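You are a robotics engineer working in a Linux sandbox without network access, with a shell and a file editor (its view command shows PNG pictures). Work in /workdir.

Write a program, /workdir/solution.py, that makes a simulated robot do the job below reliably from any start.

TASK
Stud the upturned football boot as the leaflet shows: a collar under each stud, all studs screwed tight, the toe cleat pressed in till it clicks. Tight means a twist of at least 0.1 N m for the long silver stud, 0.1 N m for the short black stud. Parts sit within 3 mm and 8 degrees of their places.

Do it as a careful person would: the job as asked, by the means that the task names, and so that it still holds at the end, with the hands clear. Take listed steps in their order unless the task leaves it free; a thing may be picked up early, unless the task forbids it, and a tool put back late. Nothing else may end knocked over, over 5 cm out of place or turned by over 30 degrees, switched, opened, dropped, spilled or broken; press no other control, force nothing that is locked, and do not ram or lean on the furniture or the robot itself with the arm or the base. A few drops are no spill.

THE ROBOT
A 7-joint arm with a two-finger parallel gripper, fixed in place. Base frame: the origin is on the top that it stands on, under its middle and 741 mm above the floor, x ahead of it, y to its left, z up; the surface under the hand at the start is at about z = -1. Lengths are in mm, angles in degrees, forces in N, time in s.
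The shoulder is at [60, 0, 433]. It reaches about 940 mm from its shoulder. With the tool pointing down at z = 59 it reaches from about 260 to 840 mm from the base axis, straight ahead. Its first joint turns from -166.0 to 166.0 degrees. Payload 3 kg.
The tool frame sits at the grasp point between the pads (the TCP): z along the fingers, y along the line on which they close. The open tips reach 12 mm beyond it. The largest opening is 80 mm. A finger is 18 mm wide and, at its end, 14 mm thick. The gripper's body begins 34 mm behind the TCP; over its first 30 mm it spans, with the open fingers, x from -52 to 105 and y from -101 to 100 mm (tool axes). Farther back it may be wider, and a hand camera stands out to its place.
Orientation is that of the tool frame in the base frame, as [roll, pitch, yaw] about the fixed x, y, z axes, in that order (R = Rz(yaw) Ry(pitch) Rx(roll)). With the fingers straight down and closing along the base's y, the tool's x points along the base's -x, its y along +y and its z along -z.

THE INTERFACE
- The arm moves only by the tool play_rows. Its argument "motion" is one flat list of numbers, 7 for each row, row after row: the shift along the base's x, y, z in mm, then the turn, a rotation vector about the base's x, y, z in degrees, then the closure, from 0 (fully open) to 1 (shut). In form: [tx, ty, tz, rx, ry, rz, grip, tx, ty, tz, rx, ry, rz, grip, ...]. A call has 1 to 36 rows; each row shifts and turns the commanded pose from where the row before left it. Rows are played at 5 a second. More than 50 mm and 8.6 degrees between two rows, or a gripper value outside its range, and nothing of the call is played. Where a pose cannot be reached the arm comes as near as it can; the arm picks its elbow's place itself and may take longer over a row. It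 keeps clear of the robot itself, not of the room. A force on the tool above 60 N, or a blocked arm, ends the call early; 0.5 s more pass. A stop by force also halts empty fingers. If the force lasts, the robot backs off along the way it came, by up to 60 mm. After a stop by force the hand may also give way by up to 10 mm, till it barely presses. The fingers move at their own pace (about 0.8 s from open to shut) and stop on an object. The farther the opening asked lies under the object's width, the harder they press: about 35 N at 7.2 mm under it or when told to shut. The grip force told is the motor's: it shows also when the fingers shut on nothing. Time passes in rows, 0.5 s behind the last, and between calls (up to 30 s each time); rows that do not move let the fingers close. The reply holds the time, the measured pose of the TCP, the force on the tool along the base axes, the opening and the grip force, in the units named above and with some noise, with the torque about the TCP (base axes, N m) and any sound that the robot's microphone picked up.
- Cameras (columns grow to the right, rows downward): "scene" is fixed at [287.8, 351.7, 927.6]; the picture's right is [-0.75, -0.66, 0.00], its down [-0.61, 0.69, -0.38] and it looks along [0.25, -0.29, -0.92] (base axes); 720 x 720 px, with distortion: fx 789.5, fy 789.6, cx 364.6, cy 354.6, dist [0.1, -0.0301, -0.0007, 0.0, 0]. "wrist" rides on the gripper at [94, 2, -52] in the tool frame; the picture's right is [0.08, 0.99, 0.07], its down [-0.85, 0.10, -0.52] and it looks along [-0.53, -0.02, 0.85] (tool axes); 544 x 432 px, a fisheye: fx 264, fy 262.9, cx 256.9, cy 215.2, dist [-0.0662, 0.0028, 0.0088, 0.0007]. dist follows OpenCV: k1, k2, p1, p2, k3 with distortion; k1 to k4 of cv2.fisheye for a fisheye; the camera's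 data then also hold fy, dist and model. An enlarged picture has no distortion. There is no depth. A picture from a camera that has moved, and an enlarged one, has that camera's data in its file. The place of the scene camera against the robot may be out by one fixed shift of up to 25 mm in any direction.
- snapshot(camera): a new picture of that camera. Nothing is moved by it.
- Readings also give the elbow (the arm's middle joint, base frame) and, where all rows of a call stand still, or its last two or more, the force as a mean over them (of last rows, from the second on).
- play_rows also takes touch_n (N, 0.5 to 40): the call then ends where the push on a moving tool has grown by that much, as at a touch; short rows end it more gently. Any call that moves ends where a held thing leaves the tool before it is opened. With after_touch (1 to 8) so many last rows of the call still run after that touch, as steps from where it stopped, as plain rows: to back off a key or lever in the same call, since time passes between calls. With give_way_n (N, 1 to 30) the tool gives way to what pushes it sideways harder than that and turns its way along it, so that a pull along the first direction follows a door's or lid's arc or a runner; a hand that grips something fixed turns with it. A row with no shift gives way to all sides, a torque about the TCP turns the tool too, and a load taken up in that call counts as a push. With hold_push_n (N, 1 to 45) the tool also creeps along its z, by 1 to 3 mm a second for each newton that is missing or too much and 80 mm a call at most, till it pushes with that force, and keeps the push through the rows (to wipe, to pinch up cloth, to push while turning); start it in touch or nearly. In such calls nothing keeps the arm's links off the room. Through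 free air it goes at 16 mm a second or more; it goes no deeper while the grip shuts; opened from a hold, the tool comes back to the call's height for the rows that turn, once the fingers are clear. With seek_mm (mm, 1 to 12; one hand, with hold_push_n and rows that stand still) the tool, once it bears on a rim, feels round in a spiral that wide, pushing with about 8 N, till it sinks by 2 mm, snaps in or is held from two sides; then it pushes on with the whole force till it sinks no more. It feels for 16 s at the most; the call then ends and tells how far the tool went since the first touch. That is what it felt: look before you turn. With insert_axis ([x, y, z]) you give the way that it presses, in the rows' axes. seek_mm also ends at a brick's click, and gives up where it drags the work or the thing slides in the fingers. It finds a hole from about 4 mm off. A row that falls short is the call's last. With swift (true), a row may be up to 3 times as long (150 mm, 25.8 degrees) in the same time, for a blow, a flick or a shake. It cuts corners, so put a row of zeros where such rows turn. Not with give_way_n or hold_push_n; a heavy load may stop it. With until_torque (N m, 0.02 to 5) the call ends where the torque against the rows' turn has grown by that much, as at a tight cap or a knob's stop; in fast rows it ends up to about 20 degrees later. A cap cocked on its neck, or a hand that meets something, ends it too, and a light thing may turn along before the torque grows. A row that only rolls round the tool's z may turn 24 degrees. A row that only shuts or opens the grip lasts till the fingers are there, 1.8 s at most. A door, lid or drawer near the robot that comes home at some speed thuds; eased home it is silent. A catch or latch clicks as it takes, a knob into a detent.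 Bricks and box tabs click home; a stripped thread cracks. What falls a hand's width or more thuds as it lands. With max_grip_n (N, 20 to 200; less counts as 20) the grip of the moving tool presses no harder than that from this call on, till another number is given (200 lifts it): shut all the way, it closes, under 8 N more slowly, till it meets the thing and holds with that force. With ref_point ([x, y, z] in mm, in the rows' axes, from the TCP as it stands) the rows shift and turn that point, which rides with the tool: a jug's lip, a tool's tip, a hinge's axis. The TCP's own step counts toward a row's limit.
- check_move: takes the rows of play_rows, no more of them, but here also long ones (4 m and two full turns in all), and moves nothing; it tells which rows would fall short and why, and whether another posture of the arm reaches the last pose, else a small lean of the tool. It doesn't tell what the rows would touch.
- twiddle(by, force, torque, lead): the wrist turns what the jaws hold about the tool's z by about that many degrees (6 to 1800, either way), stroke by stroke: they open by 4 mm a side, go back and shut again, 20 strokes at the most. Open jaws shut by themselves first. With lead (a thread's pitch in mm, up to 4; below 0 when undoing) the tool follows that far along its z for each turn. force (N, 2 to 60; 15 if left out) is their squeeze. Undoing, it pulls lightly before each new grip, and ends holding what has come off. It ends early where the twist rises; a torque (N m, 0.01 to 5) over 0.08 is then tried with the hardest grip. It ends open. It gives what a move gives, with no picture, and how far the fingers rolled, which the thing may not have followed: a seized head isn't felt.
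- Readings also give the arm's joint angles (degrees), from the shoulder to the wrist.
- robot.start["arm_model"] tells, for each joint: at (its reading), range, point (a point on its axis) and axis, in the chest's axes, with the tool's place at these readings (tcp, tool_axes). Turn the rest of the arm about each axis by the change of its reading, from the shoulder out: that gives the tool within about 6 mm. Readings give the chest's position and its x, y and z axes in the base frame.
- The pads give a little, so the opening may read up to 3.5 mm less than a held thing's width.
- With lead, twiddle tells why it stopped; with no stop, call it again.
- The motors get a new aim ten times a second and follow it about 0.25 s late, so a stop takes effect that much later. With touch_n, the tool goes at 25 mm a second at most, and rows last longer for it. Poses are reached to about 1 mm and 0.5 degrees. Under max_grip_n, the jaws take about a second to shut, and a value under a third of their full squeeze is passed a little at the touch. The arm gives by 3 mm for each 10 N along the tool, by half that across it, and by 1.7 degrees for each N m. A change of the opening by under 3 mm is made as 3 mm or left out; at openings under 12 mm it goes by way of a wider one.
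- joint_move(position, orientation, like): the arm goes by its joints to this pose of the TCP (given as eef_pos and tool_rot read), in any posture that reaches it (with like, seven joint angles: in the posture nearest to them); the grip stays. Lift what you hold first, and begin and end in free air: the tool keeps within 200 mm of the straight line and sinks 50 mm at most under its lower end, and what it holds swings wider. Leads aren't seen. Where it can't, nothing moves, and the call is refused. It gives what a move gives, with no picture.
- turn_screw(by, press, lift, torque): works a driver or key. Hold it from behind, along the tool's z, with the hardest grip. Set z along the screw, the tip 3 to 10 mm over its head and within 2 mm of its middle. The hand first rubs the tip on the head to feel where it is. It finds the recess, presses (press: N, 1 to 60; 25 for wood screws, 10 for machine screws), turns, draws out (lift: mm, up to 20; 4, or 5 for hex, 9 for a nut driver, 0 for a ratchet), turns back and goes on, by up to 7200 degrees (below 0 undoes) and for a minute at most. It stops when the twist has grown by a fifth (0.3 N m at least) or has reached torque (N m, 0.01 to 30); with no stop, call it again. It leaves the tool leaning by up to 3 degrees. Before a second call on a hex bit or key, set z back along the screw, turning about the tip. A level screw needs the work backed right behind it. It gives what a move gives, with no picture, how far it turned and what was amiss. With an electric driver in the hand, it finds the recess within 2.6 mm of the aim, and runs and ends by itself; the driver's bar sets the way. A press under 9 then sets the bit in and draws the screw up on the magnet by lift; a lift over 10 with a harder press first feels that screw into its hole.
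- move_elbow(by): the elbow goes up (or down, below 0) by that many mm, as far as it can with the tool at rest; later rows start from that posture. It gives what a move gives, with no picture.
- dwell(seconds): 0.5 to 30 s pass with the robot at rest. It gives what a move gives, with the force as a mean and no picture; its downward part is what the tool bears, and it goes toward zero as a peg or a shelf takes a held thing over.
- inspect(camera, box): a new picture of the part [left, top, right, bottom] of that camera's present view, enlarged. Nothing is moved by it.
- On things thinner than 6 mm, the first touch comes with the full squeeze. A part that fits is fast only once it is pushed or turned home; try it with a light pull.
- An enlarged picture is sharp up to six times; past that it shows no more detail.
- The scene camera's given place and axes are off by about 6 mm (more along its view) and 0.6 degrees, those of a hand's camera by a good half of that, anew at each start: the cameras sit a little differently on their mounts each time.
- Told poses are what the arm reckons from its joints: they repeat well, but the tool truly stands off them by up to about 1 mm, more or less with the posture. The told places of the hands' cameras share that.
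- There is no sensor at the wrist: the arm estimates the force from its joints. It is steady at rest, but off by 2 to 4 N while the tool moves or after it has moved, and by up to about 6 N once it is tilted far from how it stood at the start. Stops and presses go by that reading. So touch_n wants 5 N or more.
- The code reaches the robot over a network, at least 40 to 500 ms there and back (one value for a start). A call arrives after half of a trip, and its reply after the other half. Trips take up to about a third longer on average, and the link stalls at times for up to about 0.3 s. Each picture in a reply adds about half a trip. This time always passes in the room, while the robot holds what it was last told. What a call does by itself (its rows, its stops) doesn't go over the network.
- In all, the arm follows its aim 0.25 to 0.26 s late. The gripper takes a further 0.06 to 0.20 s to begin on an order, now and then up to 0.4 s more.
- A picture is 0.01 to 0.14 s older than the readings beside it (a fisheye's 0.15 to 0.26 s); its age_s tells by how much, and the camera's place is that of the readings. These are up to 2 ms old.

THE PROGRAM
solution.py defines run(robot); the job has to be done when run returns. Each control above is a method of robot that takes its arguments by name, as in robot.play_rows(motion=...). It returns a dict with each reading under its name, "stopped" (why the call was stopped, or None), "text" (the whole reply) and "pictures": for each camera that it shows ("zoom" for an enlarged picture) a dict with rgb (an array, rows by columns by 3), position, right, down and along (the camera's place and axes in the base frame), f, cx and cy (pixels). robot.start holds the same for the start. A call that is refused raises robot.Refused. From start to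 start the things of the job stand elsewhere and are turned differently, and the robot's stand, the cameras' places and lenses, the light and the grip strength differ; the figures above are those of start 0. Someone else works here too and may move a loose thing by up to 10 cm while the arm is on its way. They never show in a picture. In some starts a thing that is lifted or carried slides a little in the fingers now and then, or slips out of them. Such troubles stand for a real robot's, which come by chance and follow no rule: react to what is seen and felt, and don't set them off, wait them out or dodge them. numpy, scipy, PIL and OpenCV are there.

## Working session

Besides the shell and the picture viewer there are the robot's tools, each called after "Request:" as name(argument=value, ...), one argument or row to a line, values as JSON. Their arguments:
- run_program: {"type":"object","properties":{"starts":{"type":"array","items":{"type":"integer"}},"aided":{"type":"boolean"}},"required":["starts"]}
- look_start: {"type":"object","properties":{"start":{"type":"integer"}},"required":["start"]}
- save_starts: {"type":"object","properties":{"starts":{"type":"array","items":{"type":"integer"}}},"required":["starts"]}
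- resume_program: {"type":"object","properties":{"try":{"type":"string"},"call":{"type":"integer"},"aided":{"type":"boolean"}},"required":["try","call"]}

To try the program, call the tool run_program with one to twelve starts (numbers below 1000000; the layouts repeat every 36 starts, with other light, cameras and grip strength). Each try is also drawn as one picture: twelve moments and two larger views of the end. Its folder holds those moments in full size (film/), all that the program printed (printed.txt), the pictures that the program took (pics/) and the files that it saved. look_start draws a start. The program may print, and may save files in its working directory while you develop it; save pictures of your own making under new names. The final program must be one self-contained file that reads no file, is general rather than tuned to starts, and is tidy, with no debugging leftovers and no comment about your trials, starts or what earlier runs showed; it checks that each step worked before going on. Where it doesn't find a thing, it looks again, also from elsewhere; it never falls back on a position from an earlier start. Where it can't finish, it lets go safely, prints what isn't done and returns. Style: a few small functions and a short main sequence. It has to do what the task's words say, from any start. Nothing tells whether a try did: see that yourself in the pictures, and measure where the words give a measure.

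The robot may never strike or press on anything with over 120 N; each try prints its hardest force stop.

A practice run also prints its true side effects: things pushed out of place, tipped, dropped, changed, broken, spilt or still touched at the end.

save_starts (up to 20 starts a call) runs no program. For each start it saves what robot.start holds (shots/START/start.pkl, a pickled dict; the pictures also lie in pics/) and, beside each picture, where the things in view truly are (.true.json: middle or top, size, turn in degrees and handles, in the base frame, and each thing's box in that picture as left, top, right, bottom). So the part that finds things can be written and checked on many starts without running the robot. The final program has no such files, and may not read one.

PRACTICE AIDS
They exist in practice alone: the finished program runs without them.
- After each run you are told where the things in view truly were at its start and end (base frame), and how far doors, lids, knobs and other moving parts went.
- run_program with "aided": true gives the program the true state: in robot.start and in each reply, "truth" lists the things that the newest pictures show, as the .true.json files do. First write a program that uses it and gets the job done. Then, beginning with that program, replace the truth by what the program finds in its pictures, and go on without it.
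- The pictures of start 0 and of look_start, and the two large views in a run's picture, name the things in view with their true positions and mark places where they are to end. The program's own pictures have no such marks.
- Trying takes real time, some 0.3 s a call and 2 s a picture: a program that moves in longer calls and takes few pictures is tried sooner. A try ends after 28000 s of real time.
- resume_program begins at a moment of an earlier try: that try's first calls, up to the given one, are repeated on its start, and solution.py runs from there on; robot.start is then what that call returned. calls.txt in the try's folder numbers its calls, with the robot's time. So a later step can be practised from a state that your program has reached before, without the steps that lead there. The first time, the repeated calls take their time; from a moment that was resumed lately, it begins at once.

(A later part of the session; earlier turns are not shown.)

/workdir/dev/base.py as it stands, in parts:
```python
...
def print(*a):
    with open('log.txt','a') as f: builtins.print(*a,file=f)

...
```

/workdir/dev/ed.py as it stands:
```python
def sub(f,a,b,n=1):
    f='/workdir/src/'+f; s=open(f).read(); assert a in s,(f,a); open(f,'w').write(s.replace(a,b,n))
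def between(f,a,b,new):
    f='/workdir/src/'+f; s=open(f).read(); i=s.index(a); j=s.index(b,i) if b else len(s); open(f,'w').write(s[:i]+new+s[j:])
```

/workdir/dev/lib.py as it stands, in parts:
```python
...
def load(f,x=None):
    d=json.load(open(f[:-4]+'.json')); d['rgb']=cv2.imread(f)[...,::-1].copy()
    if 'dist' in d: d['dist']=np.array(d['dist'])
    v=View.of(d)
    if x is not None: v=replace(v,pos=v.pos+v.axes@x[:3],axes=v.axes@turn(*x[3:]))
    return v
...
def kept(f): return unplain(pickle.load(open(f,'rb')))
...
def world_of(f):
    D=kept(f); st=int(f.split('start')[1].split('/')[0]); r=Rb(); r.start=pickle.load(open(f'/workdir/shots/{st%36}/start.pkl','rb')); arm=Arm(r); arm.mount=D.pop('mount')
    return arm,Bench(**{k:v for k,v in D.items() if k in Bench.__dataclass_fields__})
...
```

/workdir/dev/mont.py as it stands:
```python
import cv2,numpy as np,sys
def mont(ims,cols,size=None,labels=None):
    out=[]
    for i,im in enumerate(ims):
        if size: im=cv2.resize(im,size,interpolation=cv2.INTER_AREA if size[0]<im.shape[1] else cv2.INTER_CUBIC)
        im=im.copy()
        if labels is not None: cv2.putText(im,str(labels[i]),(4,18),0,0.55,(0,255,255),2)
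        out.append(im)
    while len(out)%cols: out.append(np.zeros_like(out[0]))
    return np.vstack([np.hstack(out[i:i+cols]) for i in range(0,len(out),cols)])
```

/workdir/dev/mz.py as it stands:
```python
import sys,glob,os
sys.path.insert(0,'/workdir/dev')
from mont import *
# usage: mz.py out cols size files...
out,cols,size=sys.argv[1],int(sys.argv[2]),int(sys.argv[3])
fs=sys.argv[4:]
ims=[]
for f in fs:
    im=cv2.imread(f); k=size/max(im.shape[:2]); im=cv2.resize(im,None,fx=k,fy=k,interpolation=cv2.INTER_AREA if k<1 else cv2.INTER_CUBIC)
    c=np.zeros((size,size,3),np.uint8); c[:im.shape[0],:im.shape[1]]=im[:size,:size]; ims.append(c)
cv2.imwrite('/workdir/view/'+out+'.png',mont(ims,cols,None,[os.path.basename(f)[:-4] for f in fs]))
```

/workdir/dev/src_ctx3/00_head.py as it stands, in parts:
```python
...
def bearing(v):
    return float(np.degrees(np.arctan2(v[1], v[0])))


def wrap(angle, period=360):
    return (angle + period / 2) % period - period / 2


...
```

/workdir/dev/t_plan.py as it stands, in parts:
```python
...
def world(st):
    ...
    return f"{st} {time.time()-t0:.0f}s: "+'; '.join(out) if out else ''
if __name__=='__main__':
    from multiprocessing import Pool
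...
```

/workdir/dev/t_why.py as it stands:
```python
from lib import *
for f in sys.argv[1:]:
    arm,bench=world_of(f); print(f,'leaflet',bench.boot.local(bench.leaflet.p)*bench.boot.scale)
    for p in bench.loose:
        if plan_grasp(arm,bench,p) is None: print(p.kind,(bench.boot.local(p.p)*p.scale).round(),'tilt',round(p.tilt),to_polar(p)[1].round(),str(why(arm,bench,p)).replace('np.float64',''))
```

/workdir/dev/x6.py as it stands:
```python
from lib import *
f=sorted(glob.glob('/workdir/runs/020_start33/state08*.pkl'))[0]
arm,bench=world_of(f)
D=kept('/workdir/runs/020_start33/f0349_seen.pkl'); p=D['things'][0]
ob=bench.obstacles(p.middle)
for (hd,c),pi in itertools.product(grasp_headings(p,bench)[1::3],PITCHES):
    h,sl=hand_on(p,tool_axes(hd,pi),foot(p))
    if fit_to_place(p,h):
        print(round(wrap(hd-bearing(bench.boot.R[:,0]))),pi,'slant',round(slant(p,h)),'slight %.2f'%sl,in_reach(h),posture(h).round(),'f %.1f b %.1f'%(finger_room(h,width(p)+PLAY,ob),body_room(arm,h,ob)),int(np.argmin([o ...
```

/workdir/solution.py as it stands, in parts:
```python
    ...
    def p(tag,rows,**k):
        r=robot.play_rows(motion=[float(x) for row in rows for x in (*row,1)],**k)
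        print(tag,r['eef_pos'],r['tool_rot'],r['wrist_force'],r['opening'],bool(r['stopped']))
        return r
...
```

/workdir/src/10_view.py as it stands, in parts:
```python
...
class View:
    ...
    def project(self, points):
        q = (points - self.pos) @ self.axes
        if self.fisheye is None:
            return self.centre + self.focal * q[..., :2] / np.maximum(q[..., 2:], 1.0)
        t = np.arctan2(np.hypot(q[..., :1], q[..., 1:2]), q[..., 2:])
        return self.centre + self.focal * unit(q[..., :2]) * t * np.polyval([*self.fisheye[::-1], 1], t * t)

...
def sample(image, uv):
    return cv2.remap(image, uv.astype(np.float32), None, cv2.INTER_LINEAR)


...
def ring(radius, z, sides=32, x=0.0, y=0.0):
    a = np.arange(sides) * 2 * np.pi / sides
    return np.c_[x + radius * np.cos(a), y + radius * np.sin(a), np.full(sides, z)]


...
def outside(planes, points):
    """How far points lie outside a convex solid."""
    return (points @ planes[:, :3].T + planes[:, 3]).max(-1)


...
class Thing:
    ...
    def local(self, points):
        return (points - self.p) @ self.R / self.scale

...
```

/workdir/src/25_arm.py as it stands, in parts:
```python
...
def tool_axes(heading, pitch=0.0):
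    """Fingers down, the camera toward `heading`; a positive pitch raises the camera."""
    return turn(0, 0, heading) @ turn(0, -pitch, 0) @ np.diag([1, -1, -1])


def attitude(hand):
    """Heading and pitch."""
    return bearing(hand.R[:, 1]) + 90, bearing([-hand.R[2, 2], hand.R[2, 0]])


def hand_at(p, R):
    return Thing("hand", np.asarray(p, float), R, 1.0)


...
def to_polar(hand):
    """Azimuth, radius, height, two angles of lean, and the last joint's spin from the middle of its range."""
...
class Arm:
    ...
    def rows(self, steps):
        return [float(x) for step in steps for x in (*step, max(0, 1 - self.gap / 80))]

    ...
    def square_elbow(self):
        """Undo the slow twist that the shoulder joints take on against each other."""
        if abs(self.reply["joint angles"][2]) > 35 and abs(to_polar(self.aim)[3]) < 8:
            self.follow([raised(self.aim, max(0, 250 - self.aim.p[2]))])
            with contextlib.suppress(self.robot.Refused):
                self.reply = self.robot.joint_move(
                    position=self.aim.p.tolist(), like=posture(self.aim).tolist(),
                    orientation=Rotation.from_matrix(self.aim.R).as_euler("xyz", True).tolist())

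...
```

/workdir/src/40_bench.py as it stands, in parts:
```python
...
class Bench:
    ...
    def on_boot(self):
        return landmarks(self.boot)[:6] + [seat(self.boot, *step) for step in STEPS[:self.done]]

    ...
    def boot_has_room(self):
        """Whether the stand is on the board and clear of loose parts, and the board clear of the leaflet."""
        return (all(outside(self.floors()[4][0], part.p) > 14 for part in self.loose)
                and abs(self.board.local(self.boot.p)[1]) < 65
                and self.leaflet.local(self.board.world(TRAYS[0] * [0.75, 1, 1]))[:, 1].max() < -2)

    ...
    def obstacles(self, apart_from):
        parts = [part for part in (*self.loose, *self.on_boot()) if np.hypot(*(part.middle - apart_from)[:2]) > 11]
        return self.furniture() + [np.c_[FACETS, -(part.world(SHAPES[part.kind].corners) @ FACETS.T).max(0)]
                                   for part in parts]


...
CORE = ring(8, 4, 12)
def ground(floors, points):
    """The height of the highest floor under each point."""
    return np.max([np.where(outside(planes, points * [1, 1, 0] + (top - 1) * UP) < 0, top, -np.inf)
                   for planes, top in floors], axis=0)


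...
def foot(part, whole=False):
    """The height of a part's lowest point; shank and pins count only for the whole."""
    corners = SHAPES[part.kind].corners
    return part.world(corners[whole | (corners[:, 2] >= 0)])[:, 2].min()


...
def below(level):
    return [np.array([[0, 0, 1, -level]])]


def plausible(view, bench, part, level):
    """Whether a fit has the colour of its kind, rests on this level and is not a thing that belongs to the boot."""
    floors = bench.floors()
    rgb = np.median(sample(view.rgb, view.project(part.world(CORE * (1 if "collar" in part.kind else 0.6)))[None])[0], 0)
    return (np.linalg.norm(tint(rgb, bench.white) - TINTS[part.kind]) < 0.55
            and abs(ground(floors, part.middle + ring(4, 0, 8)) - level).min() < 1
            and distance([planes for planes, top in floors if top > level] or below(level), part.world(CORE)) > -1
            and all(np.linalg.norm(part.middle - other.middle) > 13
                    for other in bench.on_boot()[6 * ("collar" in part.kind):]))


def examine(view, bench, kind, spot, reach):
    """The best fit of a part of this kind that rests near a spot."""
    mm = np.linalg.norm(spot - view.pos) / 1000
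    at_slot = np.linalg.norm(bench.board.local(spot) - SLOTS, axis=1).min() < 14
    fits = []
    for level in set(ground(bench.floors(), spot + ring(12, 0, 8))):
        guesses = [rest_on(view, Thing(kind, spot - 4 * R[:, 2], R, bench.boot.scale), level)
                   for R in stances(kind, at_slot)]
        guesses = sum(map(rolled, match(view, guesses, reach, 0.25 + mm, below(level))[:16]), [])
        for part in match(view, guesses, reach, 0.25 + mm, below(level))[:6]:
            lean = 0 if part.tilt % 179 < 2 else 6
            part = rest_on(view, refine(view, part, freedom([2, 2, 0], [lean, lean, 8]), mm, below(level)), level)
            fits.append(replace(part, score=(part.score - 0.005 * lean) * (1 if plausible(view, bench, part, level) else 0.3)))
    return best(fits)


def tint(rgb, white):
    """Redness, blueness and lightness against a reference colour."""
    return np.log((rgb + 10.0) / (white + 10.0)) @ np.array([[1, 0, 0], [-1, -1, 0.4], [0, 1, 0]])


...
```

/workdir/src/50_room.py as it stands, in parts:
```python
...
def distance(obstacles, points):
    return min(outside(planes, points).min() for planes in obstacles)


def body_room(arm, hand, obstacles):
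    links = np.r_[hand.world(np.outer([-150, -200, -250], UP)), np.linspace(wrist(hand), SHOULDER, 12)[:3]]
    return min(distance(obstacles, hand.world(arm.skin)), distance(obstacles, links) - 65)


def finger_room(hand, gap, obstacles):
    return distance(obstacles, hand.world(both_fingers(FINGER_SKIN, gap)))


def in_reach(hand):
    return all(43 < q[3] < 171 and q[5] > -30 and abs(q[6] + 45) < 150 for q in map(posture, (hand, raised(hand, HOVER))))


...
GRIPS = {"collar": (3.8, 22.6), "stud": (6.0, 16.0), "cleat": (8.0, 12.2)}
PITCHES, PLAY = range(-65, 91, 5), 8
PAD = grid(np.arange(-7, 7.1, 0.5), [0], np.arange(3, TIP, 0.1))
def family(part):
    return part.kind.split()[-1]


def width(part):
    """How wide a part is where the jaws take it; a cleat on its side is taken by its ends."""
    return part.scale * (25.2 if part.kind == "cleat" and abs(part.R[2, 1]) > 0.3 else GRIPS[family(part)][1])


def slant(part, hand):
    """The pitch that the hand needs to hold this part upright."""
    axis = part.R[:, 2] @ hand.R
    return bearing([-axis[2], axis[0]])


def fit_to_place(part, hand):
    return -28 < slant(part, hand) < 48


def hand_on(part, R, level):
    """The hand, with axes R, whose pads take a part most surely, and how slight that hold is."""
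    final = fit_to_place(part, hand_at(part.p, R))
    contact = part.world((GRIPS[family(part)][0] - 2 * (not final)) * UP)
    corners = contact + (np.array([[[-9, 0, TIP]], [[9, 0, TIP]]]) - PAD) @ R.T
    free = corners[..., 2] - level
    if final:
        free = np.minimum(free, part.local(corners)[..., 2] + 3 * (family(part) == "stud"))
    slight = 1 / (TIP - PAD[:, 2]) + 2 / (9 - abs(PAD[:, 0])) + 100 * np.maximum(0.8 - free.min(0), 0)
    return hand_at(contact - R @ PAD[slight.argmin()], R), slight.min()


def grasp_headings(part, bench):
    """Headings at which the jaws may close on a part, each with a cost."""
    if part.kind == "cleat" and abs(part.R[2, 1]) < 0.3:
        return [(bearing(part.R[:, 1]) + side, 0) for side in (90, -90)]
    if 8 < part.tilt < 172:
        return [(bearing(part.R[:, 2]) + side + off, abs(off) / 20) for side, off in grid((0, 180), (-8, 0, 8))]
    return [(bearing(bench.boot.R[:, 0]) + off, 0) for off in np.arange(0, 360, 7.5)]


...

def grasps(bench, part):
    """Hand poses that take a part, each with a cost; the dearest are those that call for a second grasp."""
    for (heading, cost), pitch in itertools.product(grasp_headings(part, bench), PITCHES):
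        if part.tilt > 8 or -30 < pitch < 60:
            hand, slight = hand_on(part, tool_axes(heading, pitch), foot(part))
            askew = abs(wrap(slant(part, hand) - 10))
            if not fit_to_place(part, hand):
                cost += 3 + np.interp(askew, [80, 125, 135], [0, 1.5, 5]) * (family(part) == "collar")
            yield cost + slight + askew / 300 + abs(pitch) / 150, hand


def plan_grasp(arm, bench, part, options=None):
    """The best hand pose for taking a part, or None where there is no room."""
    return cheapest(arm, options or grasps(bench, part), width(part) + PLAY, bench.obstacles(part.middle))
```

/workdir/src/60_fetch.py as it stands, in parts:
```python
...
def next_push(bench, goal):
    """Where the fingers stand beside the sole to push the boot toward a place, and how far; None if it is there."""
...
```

```bash
cd /workdir/dev && cat > t_hue.py <<'E'
from lib import *
import re
R=collections.defaultdict(list)
for f in sorted(glob.glob('/workdir/runs/0%s_*/f*_seen.pkl'%sys.argv[1])):
    D=kept(f); d=os.path.dirname(f); n=int(os.path.basename(f)[1:5])
    b=kept(sorted(glob.glob(d+'/bench*.pkl'))[0]); p=D['things'][0]; v=D['view']
    rgb = np.median(sample(v.rgb, v.project(p.world(CORE * (1 if "collar" in p.kind else 0.6)))[None])[0], 0)
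    t=tint(rgb,b['white']); R[p.kind].append((np.linalg.norm(t-TINTS[p.kind]),p.score,t,d[-7:]+'#%d'%n))
for k,r in R.items():
    g=[x for x in r if x[1]>.55]; print(k,len(g),np.mean([x[2] for x in g],0),np.std([x[2] for x in g],0))
    for x in sorted(g,key=lambda x:-x[0])[:3]: print('    good %.2f %.2f'%x[:2],*x[2:])
    print('    low',' '.join('%.2f/%.2f'%x[:2] for x in r if x[1]<=.55))
E
OMP_NUM_THREADS=1 python3 t_hue.py '[12][09]'
```

```text
Traceback (most recent call last):
  File "/workdir/dev/t_hue.py", line 6, in <module>
    b=kept(sorted(glob.glob(d+'/bench*.pkl'))[0]); p=D['things'][0]; v=D['view']
           ~~~~~~~~~~~~~~~~~~~~~~~~~~~~~~~~~~^^^
IndexError: list index out of range
```

```bash
cd /workdir/dev && OMP_NUM_THREADS=1 python3 t_hue.py 20
```

```text
blue collar 14 [-0.34  0.51 -0.55] [0.07 0.09 0.06]
    good 0.35 0.82 [-0.5   0.4  -0.54] start17#63
    good 0.34 0.95 [-0.45  0.32 -0.53] start17#104
    good 0.29 0.94 [-0.34  0.64 -0.62] _start9#79
    low 0.86/0.10 0.69/0.26 0.72/0.08 0.85/0.28 0.83/0.42 0.68/0.24 0.69/0.22
silver stud 10 [ 0.21 -0.22 -0.4 ] [0.11 0.13 0.09]
    good 0.58 0.79 [ 0.19 -0.54 -0.5 ] start17#133
    good 0.45 0.77 [ 0.32 -0.35 -0.47] _start0#138
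    good 0.34 0.81 [ 0.29 -0.08 -0.49] start20#113
    low 0.90/0.02 0.14/0.27 0.12/0.33 0.13/0.33 0.15/0.30 0.13/0.35 0.13/0.34 0.13/0.31 0.20/0.28 0.18/0.31 0.17/0.29 0.09/0.29 0.20/0.15 0.17/0.14 0.21/0.27 0.18/0.34 0.17/0.08 0.46/0.15 0.15/0.29 0.14/-0.01 0.02/-0.00 0.14/0.32 0.23/0.32 0.13/0.29 0.12/0.28 0.13/0.27 0.68/0.06
orange collar 12 [ 0.75 -0.72 -0.49] [0.14 0.25 0.08]
    good 0.77 0.90 [ 0.77 -1.35 -0.34] start33#272
    good 0.44 0.93 [ 0.74 -1.03 -0.4 ] start33#248
    good 0.31 0.93 [ 0.75 -0.9  -0.41] start33#183
    low 0.43/0.33
black stud 67 [ 0.07  0.03 -0.76] [0.06 0.07 0.11]
    good 0.34 0.80 [ 0.01  0.05 -0.58] start33#349
    good 0.32 0.73 [ 0.04  0.01 -0.59] start33#854
    good 0.32 0.79 [ 0.02  0.07 -0.62] start33#523
    low 0.26/0.49 0.27/0.45 0.30/0.49 0.31/0.47 0.30/0.48
cleat 3 [ 0.   -0.08 -0.16] [0.09 0.04 0.06]
    good 0.38 0.74 [-0.05 -0.13 -0.25] start17#592
    good 0.25 0.98 [ 0.13 -0.05 -0.11] _start0#494
    good 0.24 0.95 [-0.07 -0.06 -0.12] start17#516
    low 0.25/0.43 0.33/0.35 0.39/0.31 0.41/0.43 0.55/0.36 0.56/0.31 0.68/-0.09 0.44/0.45 0.56/0.37 0.64/0.47 0.58/0.34 0.67/0.26 0.78/0.42 0.91/-0.00
```

```bash
cd /workdir/dev && cat > e9.py <<'E'
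from ed import *
between('40_bench.py','def plausible(','def examine(','''def plausible(bench, part, level):
    """Whether a fit rests on this level and is not a thing that belongs to the boot."""
    floors, fixed = bench.floors(), bench.on_boot()[6 * ("collar" in part.kind):]
    return (abs(ground(floors, part.middle + ring(4, 0, 8)) - level).min() < 1
            and distance([planes for planes, top in floors if top > level] or below(level), part.world(CORE)) > -1
            and all(np.linalg.norm(part.middle - other.middle) > 14 for other in fixed))


''')
sub('40_bench.py','(1 if plausible(view, bench, part, level) else 0.3)','(1 if plausible(bench, part, level) else 0.3)')
E
python3 e9.py; cat > t_cross.py <<'E'
from lib import *
import re
for f in sorted(glob.glob('/workdir/runs/020_*/f*_seen.pkl')):
    D=kept(f); d=os.path.dirname(f); n=int(os.path.basename(f)[1:5]); p=D['things'][0]; v=D['view']
    if 'stud' not in p.kind or p.score<.5 or ('33' in d and n>370): continue
    arm,bench=world_of(sorted(glob.glob(d+'/bench*.pkl'))[0])
    rgb = np.median(sample(v.rgb, v.project(p.world(CORE * 0.6))[None])[0], 0)
    print(d[-7:],n,p.kind,*['%.2f'%examine(v,bench,k,p.middle,12).score for k in('silver stud','black stud')],tint(rgb,bench.white))
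E
OMP_NUM_THREADS=1 python3 t_cross.py; grep -h "^survey" ../runs/020_start{3,9,20,22}/log.txt | head -4 | sed 's/\[[^]]*\]//g; s/ stud//g; s/ collar//g' | cut -c1-330
```

```text
_start0 100 silver stud 0.71 0.32 [ 0.28 -0.19 -0.41]
_start0 138 silver stud 0.76 0.34 [ 0.32 -0.35 -0.47]
_start0 298 black stud 0.68 0.89 [ 0.1 -0.  -0.9]
_start0 341 black stud 0.51 0.88 [ 0.32 -0.11 -1.05]
_start0 386 black stud 0.44 0.82 [ 0.24 -0.22 -1.05]
_start0 444 black stud 0.41 0.87 [ 0.29 -0.05 -1.09]
start17 133 silver stud 0.78 0.68 [ 0.19 -0.54 -0.5 ]
start17 175 silver stud 0.72 0.59 [-0.07 -0.16 -0.33]
start17 333 black stud 0.48 0.90 [-0.06 -0.09 -0.89]
start17 378 black stud 0.48 0.90 [ 0.03 -0.19 -0.97]
start17 416 black stud 0.35 0.90 [ 0.07 -0.14 -1.  ]
start17 471 black stud 0.68 0.82 [-0.06  0.02 -0.88]
start20 113 silver stud 0.78 0.33 [ 0.29 -0.08 -0.49]
start22 145 silver stud 0.75 0.34 [ 0.15 -0.17 -0.39]
start33 103 silver stud 0.77 0.34 [ 0.13 -0.07 -0.26]
start33 141 silver stud 0.71 0.26 [ 0.26 -0.29 -0.26]
start33 301 black stud 0.53 0.86 [ 0.26 -0.28 -0.91]
start33 346 black stud 0.35 0.69 [ 0.09  0.08 -0.82]
start33 349 black stud 0.43 0.79 [ 0.01  0.05 -0.58]
start33 363 black stud 0.28 0.72 [ 0.08  0.08 -0.82]
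start33 368 black stud 0.54 0.76 [ 0.08  0.07 -0.72]
_start9 108 silver stud 0.71 0.19 [ 0.31 -0.14 -0.46]
_start9 149 silver stud 0.64 0.37 [ 0.27 -0.19 -0.46]
survey silver 0.56 t180 ; silver 0.64 t0 ; silver 0.69 t0 ; black 0.81 t0 ; black 0.82 t0 ; black 0.88 t0 ; black 0.88 t0 ; cleat 0.90 t0 ; orange 0.96 t0 ; blue 0.97 t0 ; orange 0.97 t180 ; blue 0.97 t0 ; orange 0.98 t0 ; orange 0.98 t0 ;
survey silver 0.53 t0 ; silver 0.76 t180 ; black 0.80 t0 ; cleat 0.82 t0 ; black 0.83 t0 ; black 0.85 t0 ; black 0.86 t0 ; orange 0.91 t0 ; orange 0.96 t0 ; blue 0.97 t0 ; orange 0.97 t0 ; blue 0.98 t0 ; orange 0.98 t0 ;
survey cleat 0.47 t59 ; silver 0.65 t0 ; blue 0.68 t63 ; silver 0.76 t180 ; black 0.84 t0 ; black 0.86 t0 ; black 0.88 t0 ; black 0.90 t0 ; orange 0.96 t0 ; cleat 0.97 t0 ; blue 0.97 t0 ; orange 0.97 t0 ; orange 0.97 t0 ; orange 0.98 t0 ;
survey silver 0.58 t0 ; silver 0.62 t180 ; black 0.80 t0 ; black 0.84 t0 ; black 0.85 t0 ; cleat 0.87 t0 ; black 0.88 t0 ; orange 0.89 t0 ; blue 0.92 t0 ; orange 0.96 t0 ; blue 0.97 t0 ; orange 0.97 t0 ; orange 0.97 t0 ;
```

```bash
cd /workdir/dev && ls ../runs/020_start{7,20,22}/bench*.pkl; ls ../runs/018* -d | wc -l;  ls ../runs/ | tr '\n' ' ' | sed 's/_start/:/g'; OMP_NUM_THREADS=1 python3 t_why.py $(ls ../runs/020_start7/bench*.pkl | sort -V | head -1) $(ls ../runs/020_start20/bench*.pkl | sort -V| head -1) $(ls ../runs/020_start22/bench*.pkl | sort -V| head -1) | cut -c1-220
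```

```text
../runs/020_start20/bench57.pkl
../runs/020_start22/bench51.pkl
../runs/020_start7/bench159.pkl
../runs/020_start7/bench53.pkl
1
003:0 006:0 006:6 007:0 008:0 009:0 010:0 011:0 012:0 013:0 013:17 013:20 013:21 013:28 013:3 013:33 013:7 014:0 015:0 015:24 015:29 015:8 016:24 017:0 017:29 018:29 019:0 019:17 019:22 019:29 019:3 019:33 019:7 019:8 020:0 020:17 020:20 020:22 020:3 020:33 020:7 020:9 021:9 022:9 023:9 024:9 025:9 ../runs/020_start7/bench53.pkl leaflet [   7.84  173.6  -133.98]
silver stud [ 304.   43. -112.] tilt 90 260.0 [(-77, 15, (-5.3), (4.8), (0.4), 11), (-85, 20, (-5.3), (4.6), (0.4), 11), (-77, 20, (-5.3), (4.6), (0.4), 11), (95, -20, (-5.3), (4.6), (0.4), 11), (-77, 10, (-5.4), (6.8), 
silver stud [218.  -1. -97.] tilt 85 224.0 [(-53, 15, (0.9), (-20.3), (0.4), 5), (-53, 20, (0.9), (-26.3), (0.4), 5), (-53, 25, (0.8), (-31.8), (0.4), 5), (-69, 40, (0.9), (-31.9), (0.5), 5), (-69, 50, (0.8), (-32.0), (0
blue collar [  38.  134. -121.] tilt 0 426.0 [(-105, 25, (0.9), (-3.2), (1.1), 8), (-75, 25, (0.9), (-3.2), (1.1), 8), (60, 10, (0.9), (-4.1), (0.8), 5), (-98, 25, (0.9), (-4.1), (1.1), 8), (-82, 20, (0.9), (-4.2), (1.0)
orange collar [-108.   97. -121.] tilt 0 499.0 [(120, -5, (0.9), (3.4), (0.6), 5), (128, -10, (-0.9), (4.8), (0.8), 8), (112, -5, (0.9), (2.7), (0.6), 8), (128, -5, (0.1), (2.5), (0.6), 5), (135, -5, (-1.6), (1.5), (0.6)
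orange collar [-160.  160. -125.] tilt 180 579.0 [(-98, -15, (-0.2), (1.0), (0.5), 8), (-105, -15, (-3.3), (3.0), (0.5), 8), (-105, -20, (-3.3), (-0.5), (0.5), 1), (-90, -10, (0.8), (-0.9), (0.4), 8), (-112, -15, (-5.5),
../runs/020_start20/bench57.pkl leaflet [ -74.06  174.24 -127.09]
cleat [-251.  204. -117.] tilt 59 752.0 [(132, 50, (-26.3), (-48.9), (0.3), 8), (132, 45, (-26.6), (-50.6), (0.3), 8), (132, 40, (-26.5), (-52.4), (0.3), 8), (132, 35, (-26.4), (-54.5), (0.3), 8), (132, 25, (-27.6), (-56
blue collar [-290.   83. -117.] tilt 63 728.0 [(2, -15, (-3.4), (3.0), (0.3), 1), (2, -10, (-3.8), (12.6), (0.3), 1), (2, 10, (-4.2), (22.7), (0.3), 1), (2, -5, (-4.3), (15.2), (0.3), 1), (2, 0, (-4.7), (17.8), (0.3), 1)
black stud [ 190.  -46. -101.] tilt 0 248.0 [(-135, 35, (0.8), (-2.7), (0.7), 11), (120, -10, (0.8), (-4.0), (0.5), 5), (-52, 10, (0.8), (-4.0), (0.5), 6), (-60, 10, (0.8), (-4.0), (0.5), 6), (-45, 10, (0.8), (-4.0), (0.
orange collar [  88.  106. -115.] tilt 0 427.0 [(45, -5, (0.9), (3.2), (0.7), 8), (45, -10, (0.9), (1.6), (0.8), 8), (-60, 25, (0.9), (0.8), (1.2), 5), (52, -10, (0.9), (-0.1), (0.8), 8), (52, -5, (0.9), (-1.1), (0.7), 8
orange collar [ -30.  102. -115.] tilt 0 512.0 [(-120, 35, (0.9), (-1.8), (1.3), 8), (-68, 35, (0.9), (-2.8), (1.3), 5), (-120, 30, (0.8), (-5.3), (1.2), 5), (112, -5, (0.9), (-5.4), (0.7), 8), (-60, 35, (0.9), (-5.4), (
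../runs/020_start22/bench51.pkl leaflet [ -45.5   173.38 -128.99]
silver stud [ 240.   49. -102.] tilt 0 845.0 [(15, 30, (0.8), (-21.9), (0.7), 11), (30, 30, (0.8), (-22.1), (0.7), 10), (22, 30, (0.8), (-22.5), (0.7), 10), (0, 35, (0.8), (-27.5), (0.7), 11), (-8, 40, (0.8), (-30.0), (0
silver stud [191.  -0. -86.] tilt 180 780.0 [(38, 5, (2.8), (-2.5), (0.3), 5), (-30, 5, (2.8), (-2.5), (0.3), 5), (150, -5, (2.8), (-3.9), (0.3), 5), (-22, 5, (2.8), (-4.1), (0.3), 5), (30, 5, (2.8), (-4.7), (0.3), 5), (
black stud [ 192.   49. -102.] tilt 0 802.0 [(38, 10, (0.8), (-5.5), (0.5), 5), (30, 10, (0.8), (-5.5), (0.5), 5), (22, 10, (0.8), (-5.5), (0.5), 5), (15, 10, (0.8), (-5.5), (0.5), 5), (8, 10, (0.8), (-5.5), (0.5), 5), (
black stud [ 240.    1. -102.] tilt 0 826.0 [(-142, -20, (0.8), (-1.3), (0.6), 15), (30, 20, (0.8), (-6.3), (0.6), 11), (-150, -20, (0.8), (-6.3), (0.6), 5), (-135, -25, (0.8), (-6.3), (0.6), 5), (-142, -25, (0.8), (-8.9
blue collar [ -11.  129. -117.] tilt 0 674.0 [(-105, 25, (0.8), (1.4), (1.1), 8), (-75, 25, (0.8), (0.7), (1.1), 5), (-98, 25, (0.8), (0.7), (1.1), 8), (-82, 25, (0.8), (0.4), (1.1), 8), (-90, 25, (0.8), (0.1), (1.1), 5)
orange collar [ -72.  118. -117.] tilt 0 621.0 [(-112, 25, (0.8), (-0.1), (1.1), 5), (-68, 30, (0.9), (-0.4), (1.2), 8), (120, 5, (0.9), (-1.6), (0.7), 8), (-105, 30, (0.9), (-2.1), (1.2), 8), (-105, 25, (0.8), (-2.5), (
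```

```bash
cd /workdir && python3 dev/mz.py a 3 600 shots/{7,20,22}/pics/*scene*.png
```

```text
(no output)
```

View /workdir/view/a.png

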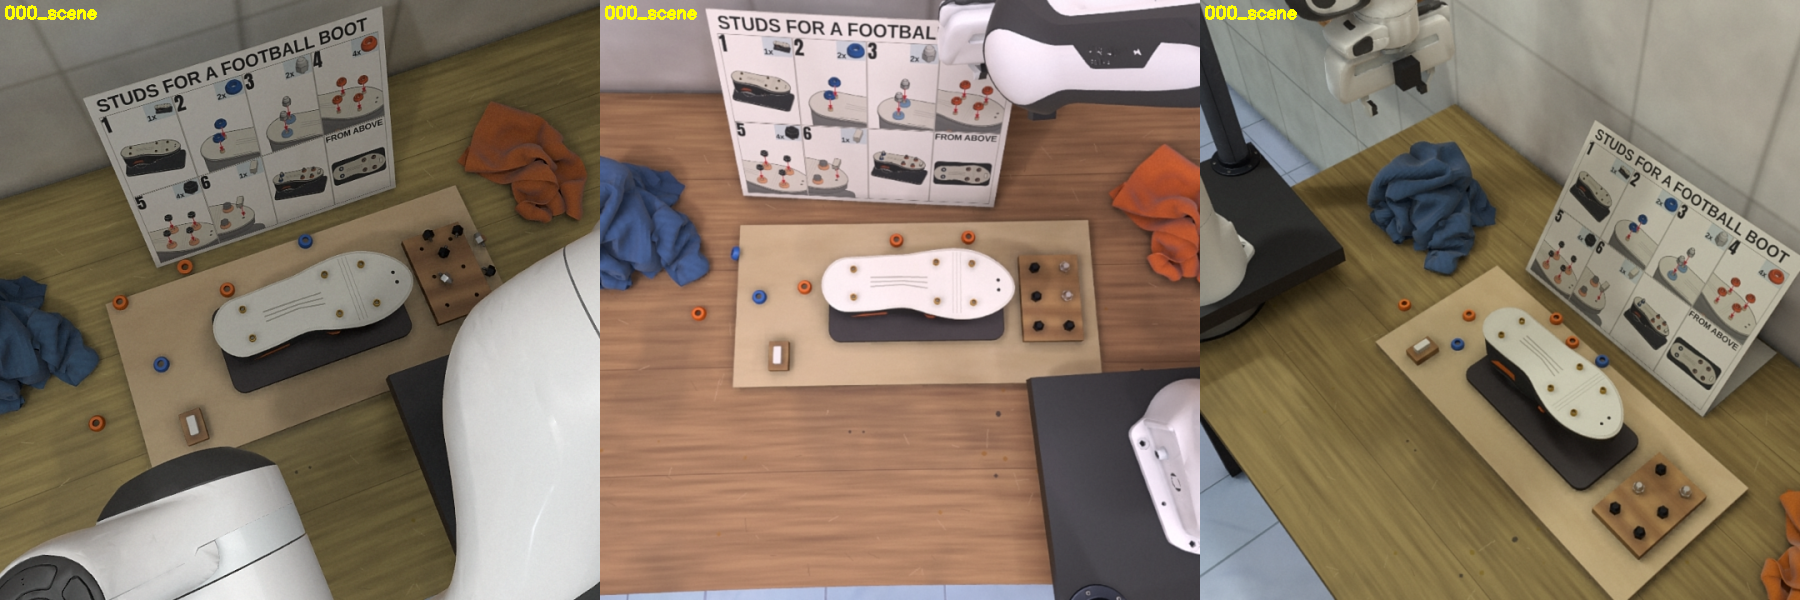

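Request:
save_starts(
  starts=[43,79,56,58],
)

```text
shots/43: start.pkl, pics/000_scene.true.json, pics/000_wrist.true.json
shots/79: start.pkl, pics/000_scene.true.json, pics/000_wrist.true.json
shots/56: start.pkl, pics/000_scene.true.json, pics/000_wrist.true.json
shots/58: start.pkl, pics/000_scene.true.json, pics/000_wrist.true.json
```

```bash
cd /workdir && python3 - <<'E'
import json,glob
for s in (7,43,79,20,56,22,58):
    T={}
    for f in glob.glob(f'shots/{s}/pics/*scene*.true.json'):
        d=json.load(open(f)); d=d['things'] if isinstance(d,dict) else d
        print(s,' '.join(f"{t['name'].split()[0][:3]}{[int(x) for x in t['centre']]}t{t.get('tilt')}".replace(' ','') for t in d if 'stud' in t['name'] and 'orange' not in t['name'] and 'leaf' not in t['name']))
E
```

```text
7 blu[288,522,12]t0 blu[407,246,12]t0 lon[314,-20,16]t90 lon[270,63,31]t90 sho[311,47,31]t90 sho[343,60,31]t90 sho[263,-12,16]t90 sho[335,15,31]t90
43 blu[288,522,12]t0 blu[407,246,12]t0 lon[314,-20,16]t90 lon[270,63,31]t90 sho[311,47,31]t90 sho[343,60,31]t90 sho[263,-12,16]t90 sho[335,15,31]t90 stu[276,275,9]t0
79 blu[288,522,12]t0 blu[407,246,12]t0 lon[314,-20,16]t90 lon[270,63,31]t90 sho[311,47,31]t90 sho[343,60,31]t90 sho[263,-12,16]t90 sho[335,15,31]t90 stu[276,275,9]t0
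20 blu[393,652,4]t60 blu[315,613,10]t0 lon[277,127,24]t0 lon[324,125,24]t0 sho[280,174,22]t0 sho[327,172,22]t0 sho[230,130,22]t0 sho[233,177,22]t0 stu[291,364,6]t0
56 blu[390,663,-3]t0 blu[315,613,10]t0 lon[277,127,24]t0 lon[324,125,24]t0 sho[280,174,22]t0 sho[327,172,22]t0 sho[230,130,22]t0 sho[233,177,22]t0 stu[291,364,6]t0
22 blu[379,288,14]t0 blu[552,461,14]t0 lon[763,344,30]t0 lon[808,394,30]t0 sho[811,346,27]t0 sho[766,296,27]t0 sho[814,298,27]t0 sho[761,391,27]t0
58 blu[379,288,14]t0 blu[552,461,14]t0 lon[763,344,30]t0 lon[808,394,30]t0 sho[811,346,27]t0 sho[766,296,27]t0 sho[814,298,27]t0 sho[761,391,27]t0 stu[571,333,11]t0
```

```bash
cd /workdir/dev && cat > e9.py <<'E'
from ed import *
between('50_room.py','def hand_on(','def grasp_headings(','''def hand_on(part, R, side=0):
    """The hand, with axes R, whose pads (or one side of them) take a part most surely, and how slight that hold is."""
    final, pad = fit_to_place(part, hand_at(part.p, R)), PAD[side * PAD[:, 0] >= 4.5 * abs(side)]
    contact = part.world((GRIPS[family(part)][0] - 2 * (not final)) * UP)
    corners = contact + (np.array([[[-9, 0, TIP]], [[9, 0, TIP]]]) - pad) @ R.T
    free = corners[..., 2] - foot(part)
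    if final:
        free = np.minimum(free, part.local(corners)[..., 2] + 3 * (family(part) == "stud"))
    slight = 1 / (TIP - pad[:, 2]) + 2 / (9 - abs(pad[:, 0])) + 100 * np.maximum(0.8 - free.min(0), 0)
    return hand_at(contact - R @ pad[slight.argmin()], R), slight.min()


''')
between('50_room.py','def grasps(','def plan_grasp(','''def grasps(bench, part):
    """Hand poses that take a part, each with a cost; the dearest are those that call for a second grasp."""
    sides = (0, 1, -1) if 8 < part.tilt < 172 else [0]
    for (heading, cost), pitch, side in itertools.product(grasp_headings(part, bench), PITCHES, sides):
        if part.tilt > 8 or -30 < pitch < 60:
            hand, slight = hand_on(part, tool_axes(heading, pitch), side)
            askew = abs(wrap(slant(part, hand) - 10))
            if not fit_to_place(part, hand):
                cost += 3 + np.interp(askew, [80, 125, 135], [0, 1.5, 5]) * (family(part) == "collar")
            if slight < 5:
                yield cost + slight + askew / 300 + abs(pitch) / 150, hand


''')
sub('40_bench.py','axis=1).min() < 14','axis=1).min() < 24')
E
python3 e9.py; sed -i 's/hand_on(p,tool_axes(hd,pi),foot(p))/hand_on(p,tool_axes(hd,pi))/' lib.py x6.py; cat > x7.py <<'E'
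from lib import *
import time
def top(arm,bench,p,n=3):
    ob=bench.obstacles(p.middle); rows=[]
    for c,h in grasps(bench,p):
        if in_reach(h):
            f=finger_room(h,width(p)+PLAY,ob); b=body_room(arm,h,ob); hd,pi=attitude(h)
            rows.append((min(f+4,b),"h%d p%d f%.1f b%.1f o%d"%(wrap(hd-bearing(bench.boot.R[:,0])),round(pi),f,b,np.argmin([outside(o,h.world(arm.skin)).min() for o in ob]))))
    return [r[1] for r in sorted(rows)[::-1][:n]]
if __name__=='__main__':
    arm,bench=world_of('/workdir/runs/020_start7/bench53.pkl')
    print('shoulder',bench.boot.local(SHOULDER)*bench.boot.scale,bench.boot.scale)
    for i,p in enumerate(bench.loose):
        if 'stud' in p.kind:
            print(i,p.kind,(bench.boot.local(p.middle)*p.scale).round(),round(to_polar(p)[1]),round(wrap(bearing(p.R[:,2])-bearing(bench.boot.R[:,0]))))
            for sh in [(0,0),(-40,0),(-40,25),(-40,-42),(-65,0)]:
                place=bench.home+bench.board.R@[*sh,0]; m=replace(bench,boot=replace(bench.boot,p=place))
                print('   ',sh,bool(next_push(bench,place)[0]),m.boot_has_room(),top(arm,m,p))
    arm,bench=world_of('/workdir/runs/020_start20/bench57.pkl')
    for p in bench.loose:
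        if p.kind=='blue collar' and p.tilt>10: print(top(arm,bench,p,5))
    arm,bench=world_of(glob.glob('/workdir/runs/020_start22/state03*')[0])
    print([(p.kind[:3],*(bench.boot.local(p.middle)*p.scale).round()[:2].tolist()) for p in bench.loose])
    for p in bench.loose:
        if 'stud' in p.kind: print(p.kind,round(to_polar(p)[1]),top(arm,bench,p,5))
E
OMP_NUM_THREADS=1 python3 x7.py
```

```text
shoulder [ 280.96 -215.71  304.1 ] 1.0804460503389437
0 silver stud [ 304.   39. -112.] 260 -85
    (0, 0) False True ['h-77 p15 f-5.3 b6.9 o11', 'h-77 p15 f-5.3 b4.8 o11', 'h-85 p20 f-5.3 b4.6 o11']
    (-40, 0) False True ['h-77 p15 f-5.3 b6.9 o11', 'h-77 p15 f-5.3 b4.8 o11', 'h-85 p20 f-5.3 b4.6 o11']
    (-40, 25) True False ['h-77 p15 f-5.3 b6.9 o11', 'h-77 p15 f-5.3 b4.8 o11', 'h-85 p20 f-5.3 b4.6 o11']
    (-40, -42) True True ['h-77 p15 f-5.3 b6.9 o11', 'h-77 p15 f-5.3 b4.8 o11', 'h-85 p20 f-5.3 b4.6 o11']
    (-65, 0) False True ['h-77 p15 f-5.3 b6.9 o11', 'h-77 p15 f-5.3 b4.8 o11', 'h-85 p20 f-5.3 b4.6 o11']
1 black stud [235.  35. -98.] 255 34
    (0, 0) False True ['h82 p-15 f0.9 b7.3 o14', 'h75 p-15 f0.9 b11.2 o14', 'h67 p-15 f0.9 b12.5 o11']
    (-40, 0) False True ['h-60 p15 f0.9 b16.1 o14', 'h-82 p15 f0.9 b16.4 o14', 'h-75 p15 f0.9 b15.9 o14']
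    (-40, 25) True False ['h-60 p15 f0.9 b16.1 o14', 'h-82 p15 f0.9 b16.4 o14', 'h-75 p15 f0.9 b15.9 o14']
    (-40, -42) True True ['h-60 p15 f0.9 b16.1 o14', 'h-82 p15 f0.9 b16.4 o14', 'h-75 p15 f0.9 b15.9 o14']
    (-65, 0) False True ['h-60 p15 f0.9 b16.1 o14', 'h-82 p15 f0.9 b16.4 o14', 'h-75 p15 f0.9 b15.9 o14']
2 black stud [271.  65. -98.] 280 32
    (0, 0) False True ['h37 p-5 f1.3 b8.8 o2', 'h-142 p5 f1.3 b8.8 o11', 'h30 p-5 f1.2 b7.1 o2']
    (-40, 0) False True ['h37 p-5 f1.3 b8.8 o2', 'h-142 p5 f1.3 b8.8 o11', 'h30 p-5 f1.2 b7.1 o2']
    (-40, 25) True False ['h37 p-5 f1.3 b8.8 o2', 'h-142 p5 f1.3 b8.8 o11', 'h30 p-5 f1.2 b7.1 o2']
    (-40, -42) True True ['h37 p-5 f1.3 b8.8 o2', 'h-142 p5 f1.3 b8.8 o11', 'h30 p-5 f1.2 b7.1 o2']
    (-65, 0) False True ['h37 p-5 f1.3 b8.8 o2', 'h-142 p5 f1.3 b8.8 o11', 'h30 p-5 f1.2 b7.1 o2']
3 silver stud [220.  -5. -97.] 224 -61
    (0, 0) False True ['h-52 p15 f0.9 b-18.1 o5', 'h-52 p15 f0.9 b-20.3 o5', 'h-52 p20 f0.8 b-23.5 o5']
    (-40, 0) False True ['h-68 p25 f0.9 b4.9 o5', 'h111 p-25 f0.9 b4.9 o5', 'h111 p-20 f0.9 b4.9 o5']
    (-40, 25) True False ['h-52 p20 f0.9 b7.4 o5', 'h-52 p20 f0.8 b11.3 o5', 'h-52 p25 f0.9 b4.4 o5']
    (-40, -42) True True ['h119 p-25 f0.9 b12.4 o2', 'h111 p-25 f0.9 b12.4 o2', 'h-68 p25 f0.9 b6.4 o14']
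    (-65, 0) False True ['h119 p-25 f0.9 b12.4 o2', 'h111 p-25 f0.9 b12.4 o2', 'h-68 p25 f0.9 b6.4 o14']
4 black stud [ 296.  -14. -112.] 203 31
    (0, 0) False True ['h-180 p50 f0.9 b8.1 o6', 'h-180 p55 f0.8 b4.9 o0', 'h-172 p55 f0.8 b4.9 o0']
    (-40, 0) False True ['h-180 p50 f0.9 b8.1 o6', 'h-180 p55 f0.8 b4.9 o0', 'h-172 p55 f0.8 b4.9 o0']
    (-40, 25) True False ['h-180 p50 f0.9 b8.1 o6', 'h-180 p55 f0.8 b4.9 o0', 'h-172 p55 f0.8 b4.9 o0']
    (-40, -42) True True ['h-180 p50 f0.9 b8.1 o6', 'h-180 p55 f0.8 b4.9 o0', 'h-172 p55 f0.8 b4.9 o0']
    (-65, 0) False True ['h-180 p50 f0.9 b8.1 o6', 'h-180 p55 f0.8 b4.9 o0', 'h-172 p55 f0.8 b4.9 o0']
5 black stud [224.  69. -97.] 287 91
    (0, 0) False True ['h-89 p25 f2.4 b19.1 o11', 'h-89 p30 f2.1 b21.3 o11', 'h-89 p20 f2.1 b17.1 o11']
    (-40, 0) False True ['h-89 p25 f2.4 b19.1 o11', 'h-89 p30 f2.1 b21.3 o11', 'h-89 p20 f2.1 b17.1 o11']
    (-40, 25) True False ['h-89 p25 f2.4 b19.1 o11', 'h-89 p30 f2.1 b21.3 o11', 'h-89 p20 f2.1 b17.1 o11']
    (-40, -42) True True ['h-89 p25 f2.4 b19.1 o11', 'h-89 p30 f2.1 b21.3 o11', 'h-89 p20 f2.1 b17.1 o11']
    (-65, 0) False True ['h-89 p25 f2.4 b19.1 o11', 'h-89 p30 f2.1 b21.3 o11', 'h-89 p20 f2.1 b17.1 o11']
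['h1 p-10 f-0.2 b13.2 o1', 'h1 p0 f-0.2 b17.8 o1', 'h1 p-5 f-0.2 b15.6 o1', 'h1 p-15 f-0.1 b3.4 o1', 'h1 p5 f-0.9 b19.8 o1']
[('sil', 257.0, 84.0), ('bla', 210.0, 85.0), ('bla', 257.0, 36.0), ('bla', 256.0, -12.0), ('cle', -204.0, -43.0), ('bla', 208.0, -11.0), ('ora', -108.0, 174.0), ('ora', -316.0, 1.0), ('ora', -214.0, 66.0), ('ora', -53.0, 160.0)]
silver stud 845 ['h15 p30 f0.8 b-21.4 o10', 'h30 p30 f0.8 b-21.8 o10', 'h22 p30 f0.8 b-22.5 o10', 'h0 p35 f0.8 b-27.1 o10', 'h-7 p40 f0.8 b-31.4 o10']
black stud 802 ['h7 p10 f0.8 b16.6 o10', 'h37 p10 f0.8 b13.0 o10', 'h30 p10 f0.8 b13.2 o10', 'h22 p10 f0.8 b13.8 o10', 'h15 p10 f0.8 b14.8 o10']
black stud 826 ['h7 p20 f0.8 b7.4 o14', 'h30 p20 f0.8 b6.8 o14', 'h22 p20 f0.8 b6.1 o14', 'h15 p20 f0.8 b6.3 o14', 'h0 p20 f0.8 b8.5 o14']
black stud 810 ['h30 p20 f0.8 b7.3 o14', 'h22 p20 f0.8 b6.3 o14', 'h150 p-20 f0.8 b9.8 o14', 'h-30 p20 f0.8 b9.8 o14', 'h-22 p20 f0.8 b5.5 o14']
black stud 765 ['h142 p5 f0.9 b9.3 o5', 'h135 p5 f0.9 b15.0 o5', 'h127 p5 f0.9 b6.2 o5', 'h-52 p-5 f0.9 b6.2 o5', 'h-45 p-5 f0.9 b15.0 o5']
```

```bash
cd /workdir && cat > solution.py <<'E'
def run(robot):
    def p(tag,rows,**k):
        r=robot.play_rows(motion=[x for row in rows for x in (*row,1)],**k)
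        print(tag,r['eef_pos'],r['tool_rot'][2],r['wrist_force'],r['opening'],r['stopped'],[l for l in r['text'].split('\n') if 'heard' in l])
    Z=[0]*6
    p('pull',[[0,0,1,0,0,0]]*3+[Z]*2)
    p('back',[[0,0,-1,0,0,0]]*3+[Z]*2)
    p('turn',[[0,0,0,0,0,-5]]*3,hold_push_n=4,insert_axis=[0,0,-1],ref_point=[0,0,-12.3])
    for i in range(5): p('pull',[[0,0,1,0,0,0]]*2+[Z]*2)
    p('back',[[0,0,-1,0,0,0]]*7+[Z]*2)
    for i in range(5): p('undo',[[0,0,0,0,0,5]]*2+[Z]*2,ref_point=[0,0,-12.3])
E
```

```text
(no output)
```

Request:
resume_program(
  try="020_start9",
  call=128,
)

```text
start 9: the program ran to its end; ended at 297 s after 14 calls; force stops 0; side effects: stud tip is still touched; picture: runs/027_start9/film.png
truly, at the start (base frame, mm): blue stud collar middle [285.0, 357.0, 8.0], turned -160.0 degrees; blue stud collar middle [417.0, 420.0, -4.0], turned -87.0 degrees; orange stud collar middle [320.0, 384.0, 8.0], turned 124.0 degrees; orange stud collar middle [308.0, 292.0, 8.0], turned -69.0 degrees; orange stud collar middle [122.0, 244.0, -4.0], turned 44.0 degrees; orange stud collar middle [590.0, 359.0, 8.0], turned 135.0 degrees; long silver stud middle [740.0, 262.0, 21.0], turned -48.0 degrees; long silver stud middle [696.0, 220.0, 21.0], turned -1.0 degrees; short black stud middle [697.0, 263.0, 19.0], turned -1.0 degrees; short black stud middle [698.0, 307.0, 19.0], turned 48.0 degrees; short black stud middle [739.0, 219.0, 19.0], turned -69.0 degrees; short black stud middle [741.0, 306.0, 19.0], turned 15.0 degrees; white toe cleat middle [324.0, 191.0, 18.0], turned -1.0 degrees; football boot stand middle [523.0, 267.0, 59.0], turned -1.0 degrees; blue work t-shirt middle [43.0, 399.0, 36.0], its own corners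 (two of the hem, then the upper outer ends) [[49.0, 305.0, -4.0], [24.0, 410.0, -6.0], [170.0, 316.0, 5.0], [-18.0, 331.0, -6.0]], the middle of its top edge [77.0, 508.0, -3.0], 12% lying open; studding leaflet middle [513.0, 545.0, 125.0], turned -2.0 degrees
truly, at the end (base frame, mm): blue stud collar middle [439.0, 288.0, 113.0], turned -167.0 degrees; blue stud collar middle [438.0, 250.0, 113.0], turned -86.0 degrees; orange stud collar middle [308.0, 292.0, 8.0], turned -69.0 degrees; orange stud collar middle [122.0, 244.0, -4.0], turned 44.0 degrees; orange stud collar middle [590.0, 359.0, 8.0], turned 135.0 degrees; long silver stud middle [740.0, 262.0, 21.0], turned -48.0 degrees; long silver stud middle [439.0, 288.0, 127.0], turned 19.0 degrees; short black stud middle [697.0, 263.0, 19.0], turned -1.0 degrees; short black stud middle [698.0, 307.0, 19.0], turned 48.0 degrees; short black stud middle [739.0, 219.0, 19.0], turned -69.0 degrees; short black stud middle [741.0, 306.0, 19.0], turned 15.0 degrees; white toe cleat middle [324.0, 191.0, 18.0], turned -1.0 degrees; football boot stand middle [523.0, 267.0, 59.0], turned -1.0 degrees; studding board middle [523.0, 267.0, 5.0], turned -1.0 degrees; studding leaflet middle [513.0, 545.0, 125.0], turned -2.0 degrees; blue work t-shirt middle [43.0, 399.0, 36.0], its own corners (two of the hem, then the upper outer ends) [[49.0, 305.0, -4.0], [24.0, 410.0, -6.0], [170.0, 316.0, 5.0], [-18.0, 331.0, -6.0]], the middle of its top edge [77.0, 508.0, -3.0], 12% lying open
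pull [438.6, 287.3, 137.8] -76.7 [1.5, -0.9, 1.2] 13.2 None []
back [438.4, 287.2, 135.5] -76.6 [1.4, -2.4, 1.9] 13.2 None []
turn [438.4, 287.0, 134.8] -91.3 [-0.2, -0.8, 3.0] 13.2 None []
pull [438.4, 287.0, 134.8] -91.1 [1.7, -1.3, -3.1] 12.9 None []
pull [438.4, 287.1, 137.3] -91.1 [1.2, -2.3, -0.7] 12.9 None []
pull [438.5, 287.3, 139.6] -91.1 [1.2, -1.7, -0.5] 12.9 None []
pull [438.4, 287.2, 141.4] -91.1 [1.3, -1.8, 0.3] 12.9 None []
pull [438.5, 287.1, 143.5] -91.1 [1.4, -2.0, 0.0] 12.9 None []
back [438.3, 287.3, 136.3] -91.1 [1.3, -1.5, 2.8] 12.9 None []
undo [438.7, 287.1, 136.2] -81.5 [1.9, -1.5, 1.5] 12.9 None []
undo [438.6, 287.3, 136.4] -71.6 [2.6, -2.4, 1.2] 12.9 None []
undo [438.3, 287.2, 136.2] -61.5 [0.4, 0.2, -1.2] 12.9 None []
undo [438.3, 287.2, 136.1] -51.6 [1.4, -1.5, 2.3] 12.9 None []
undo [439.3, 287.1, 136.7] -41.7 [0.8, -0.4, 0.8] 13.2 None []
```

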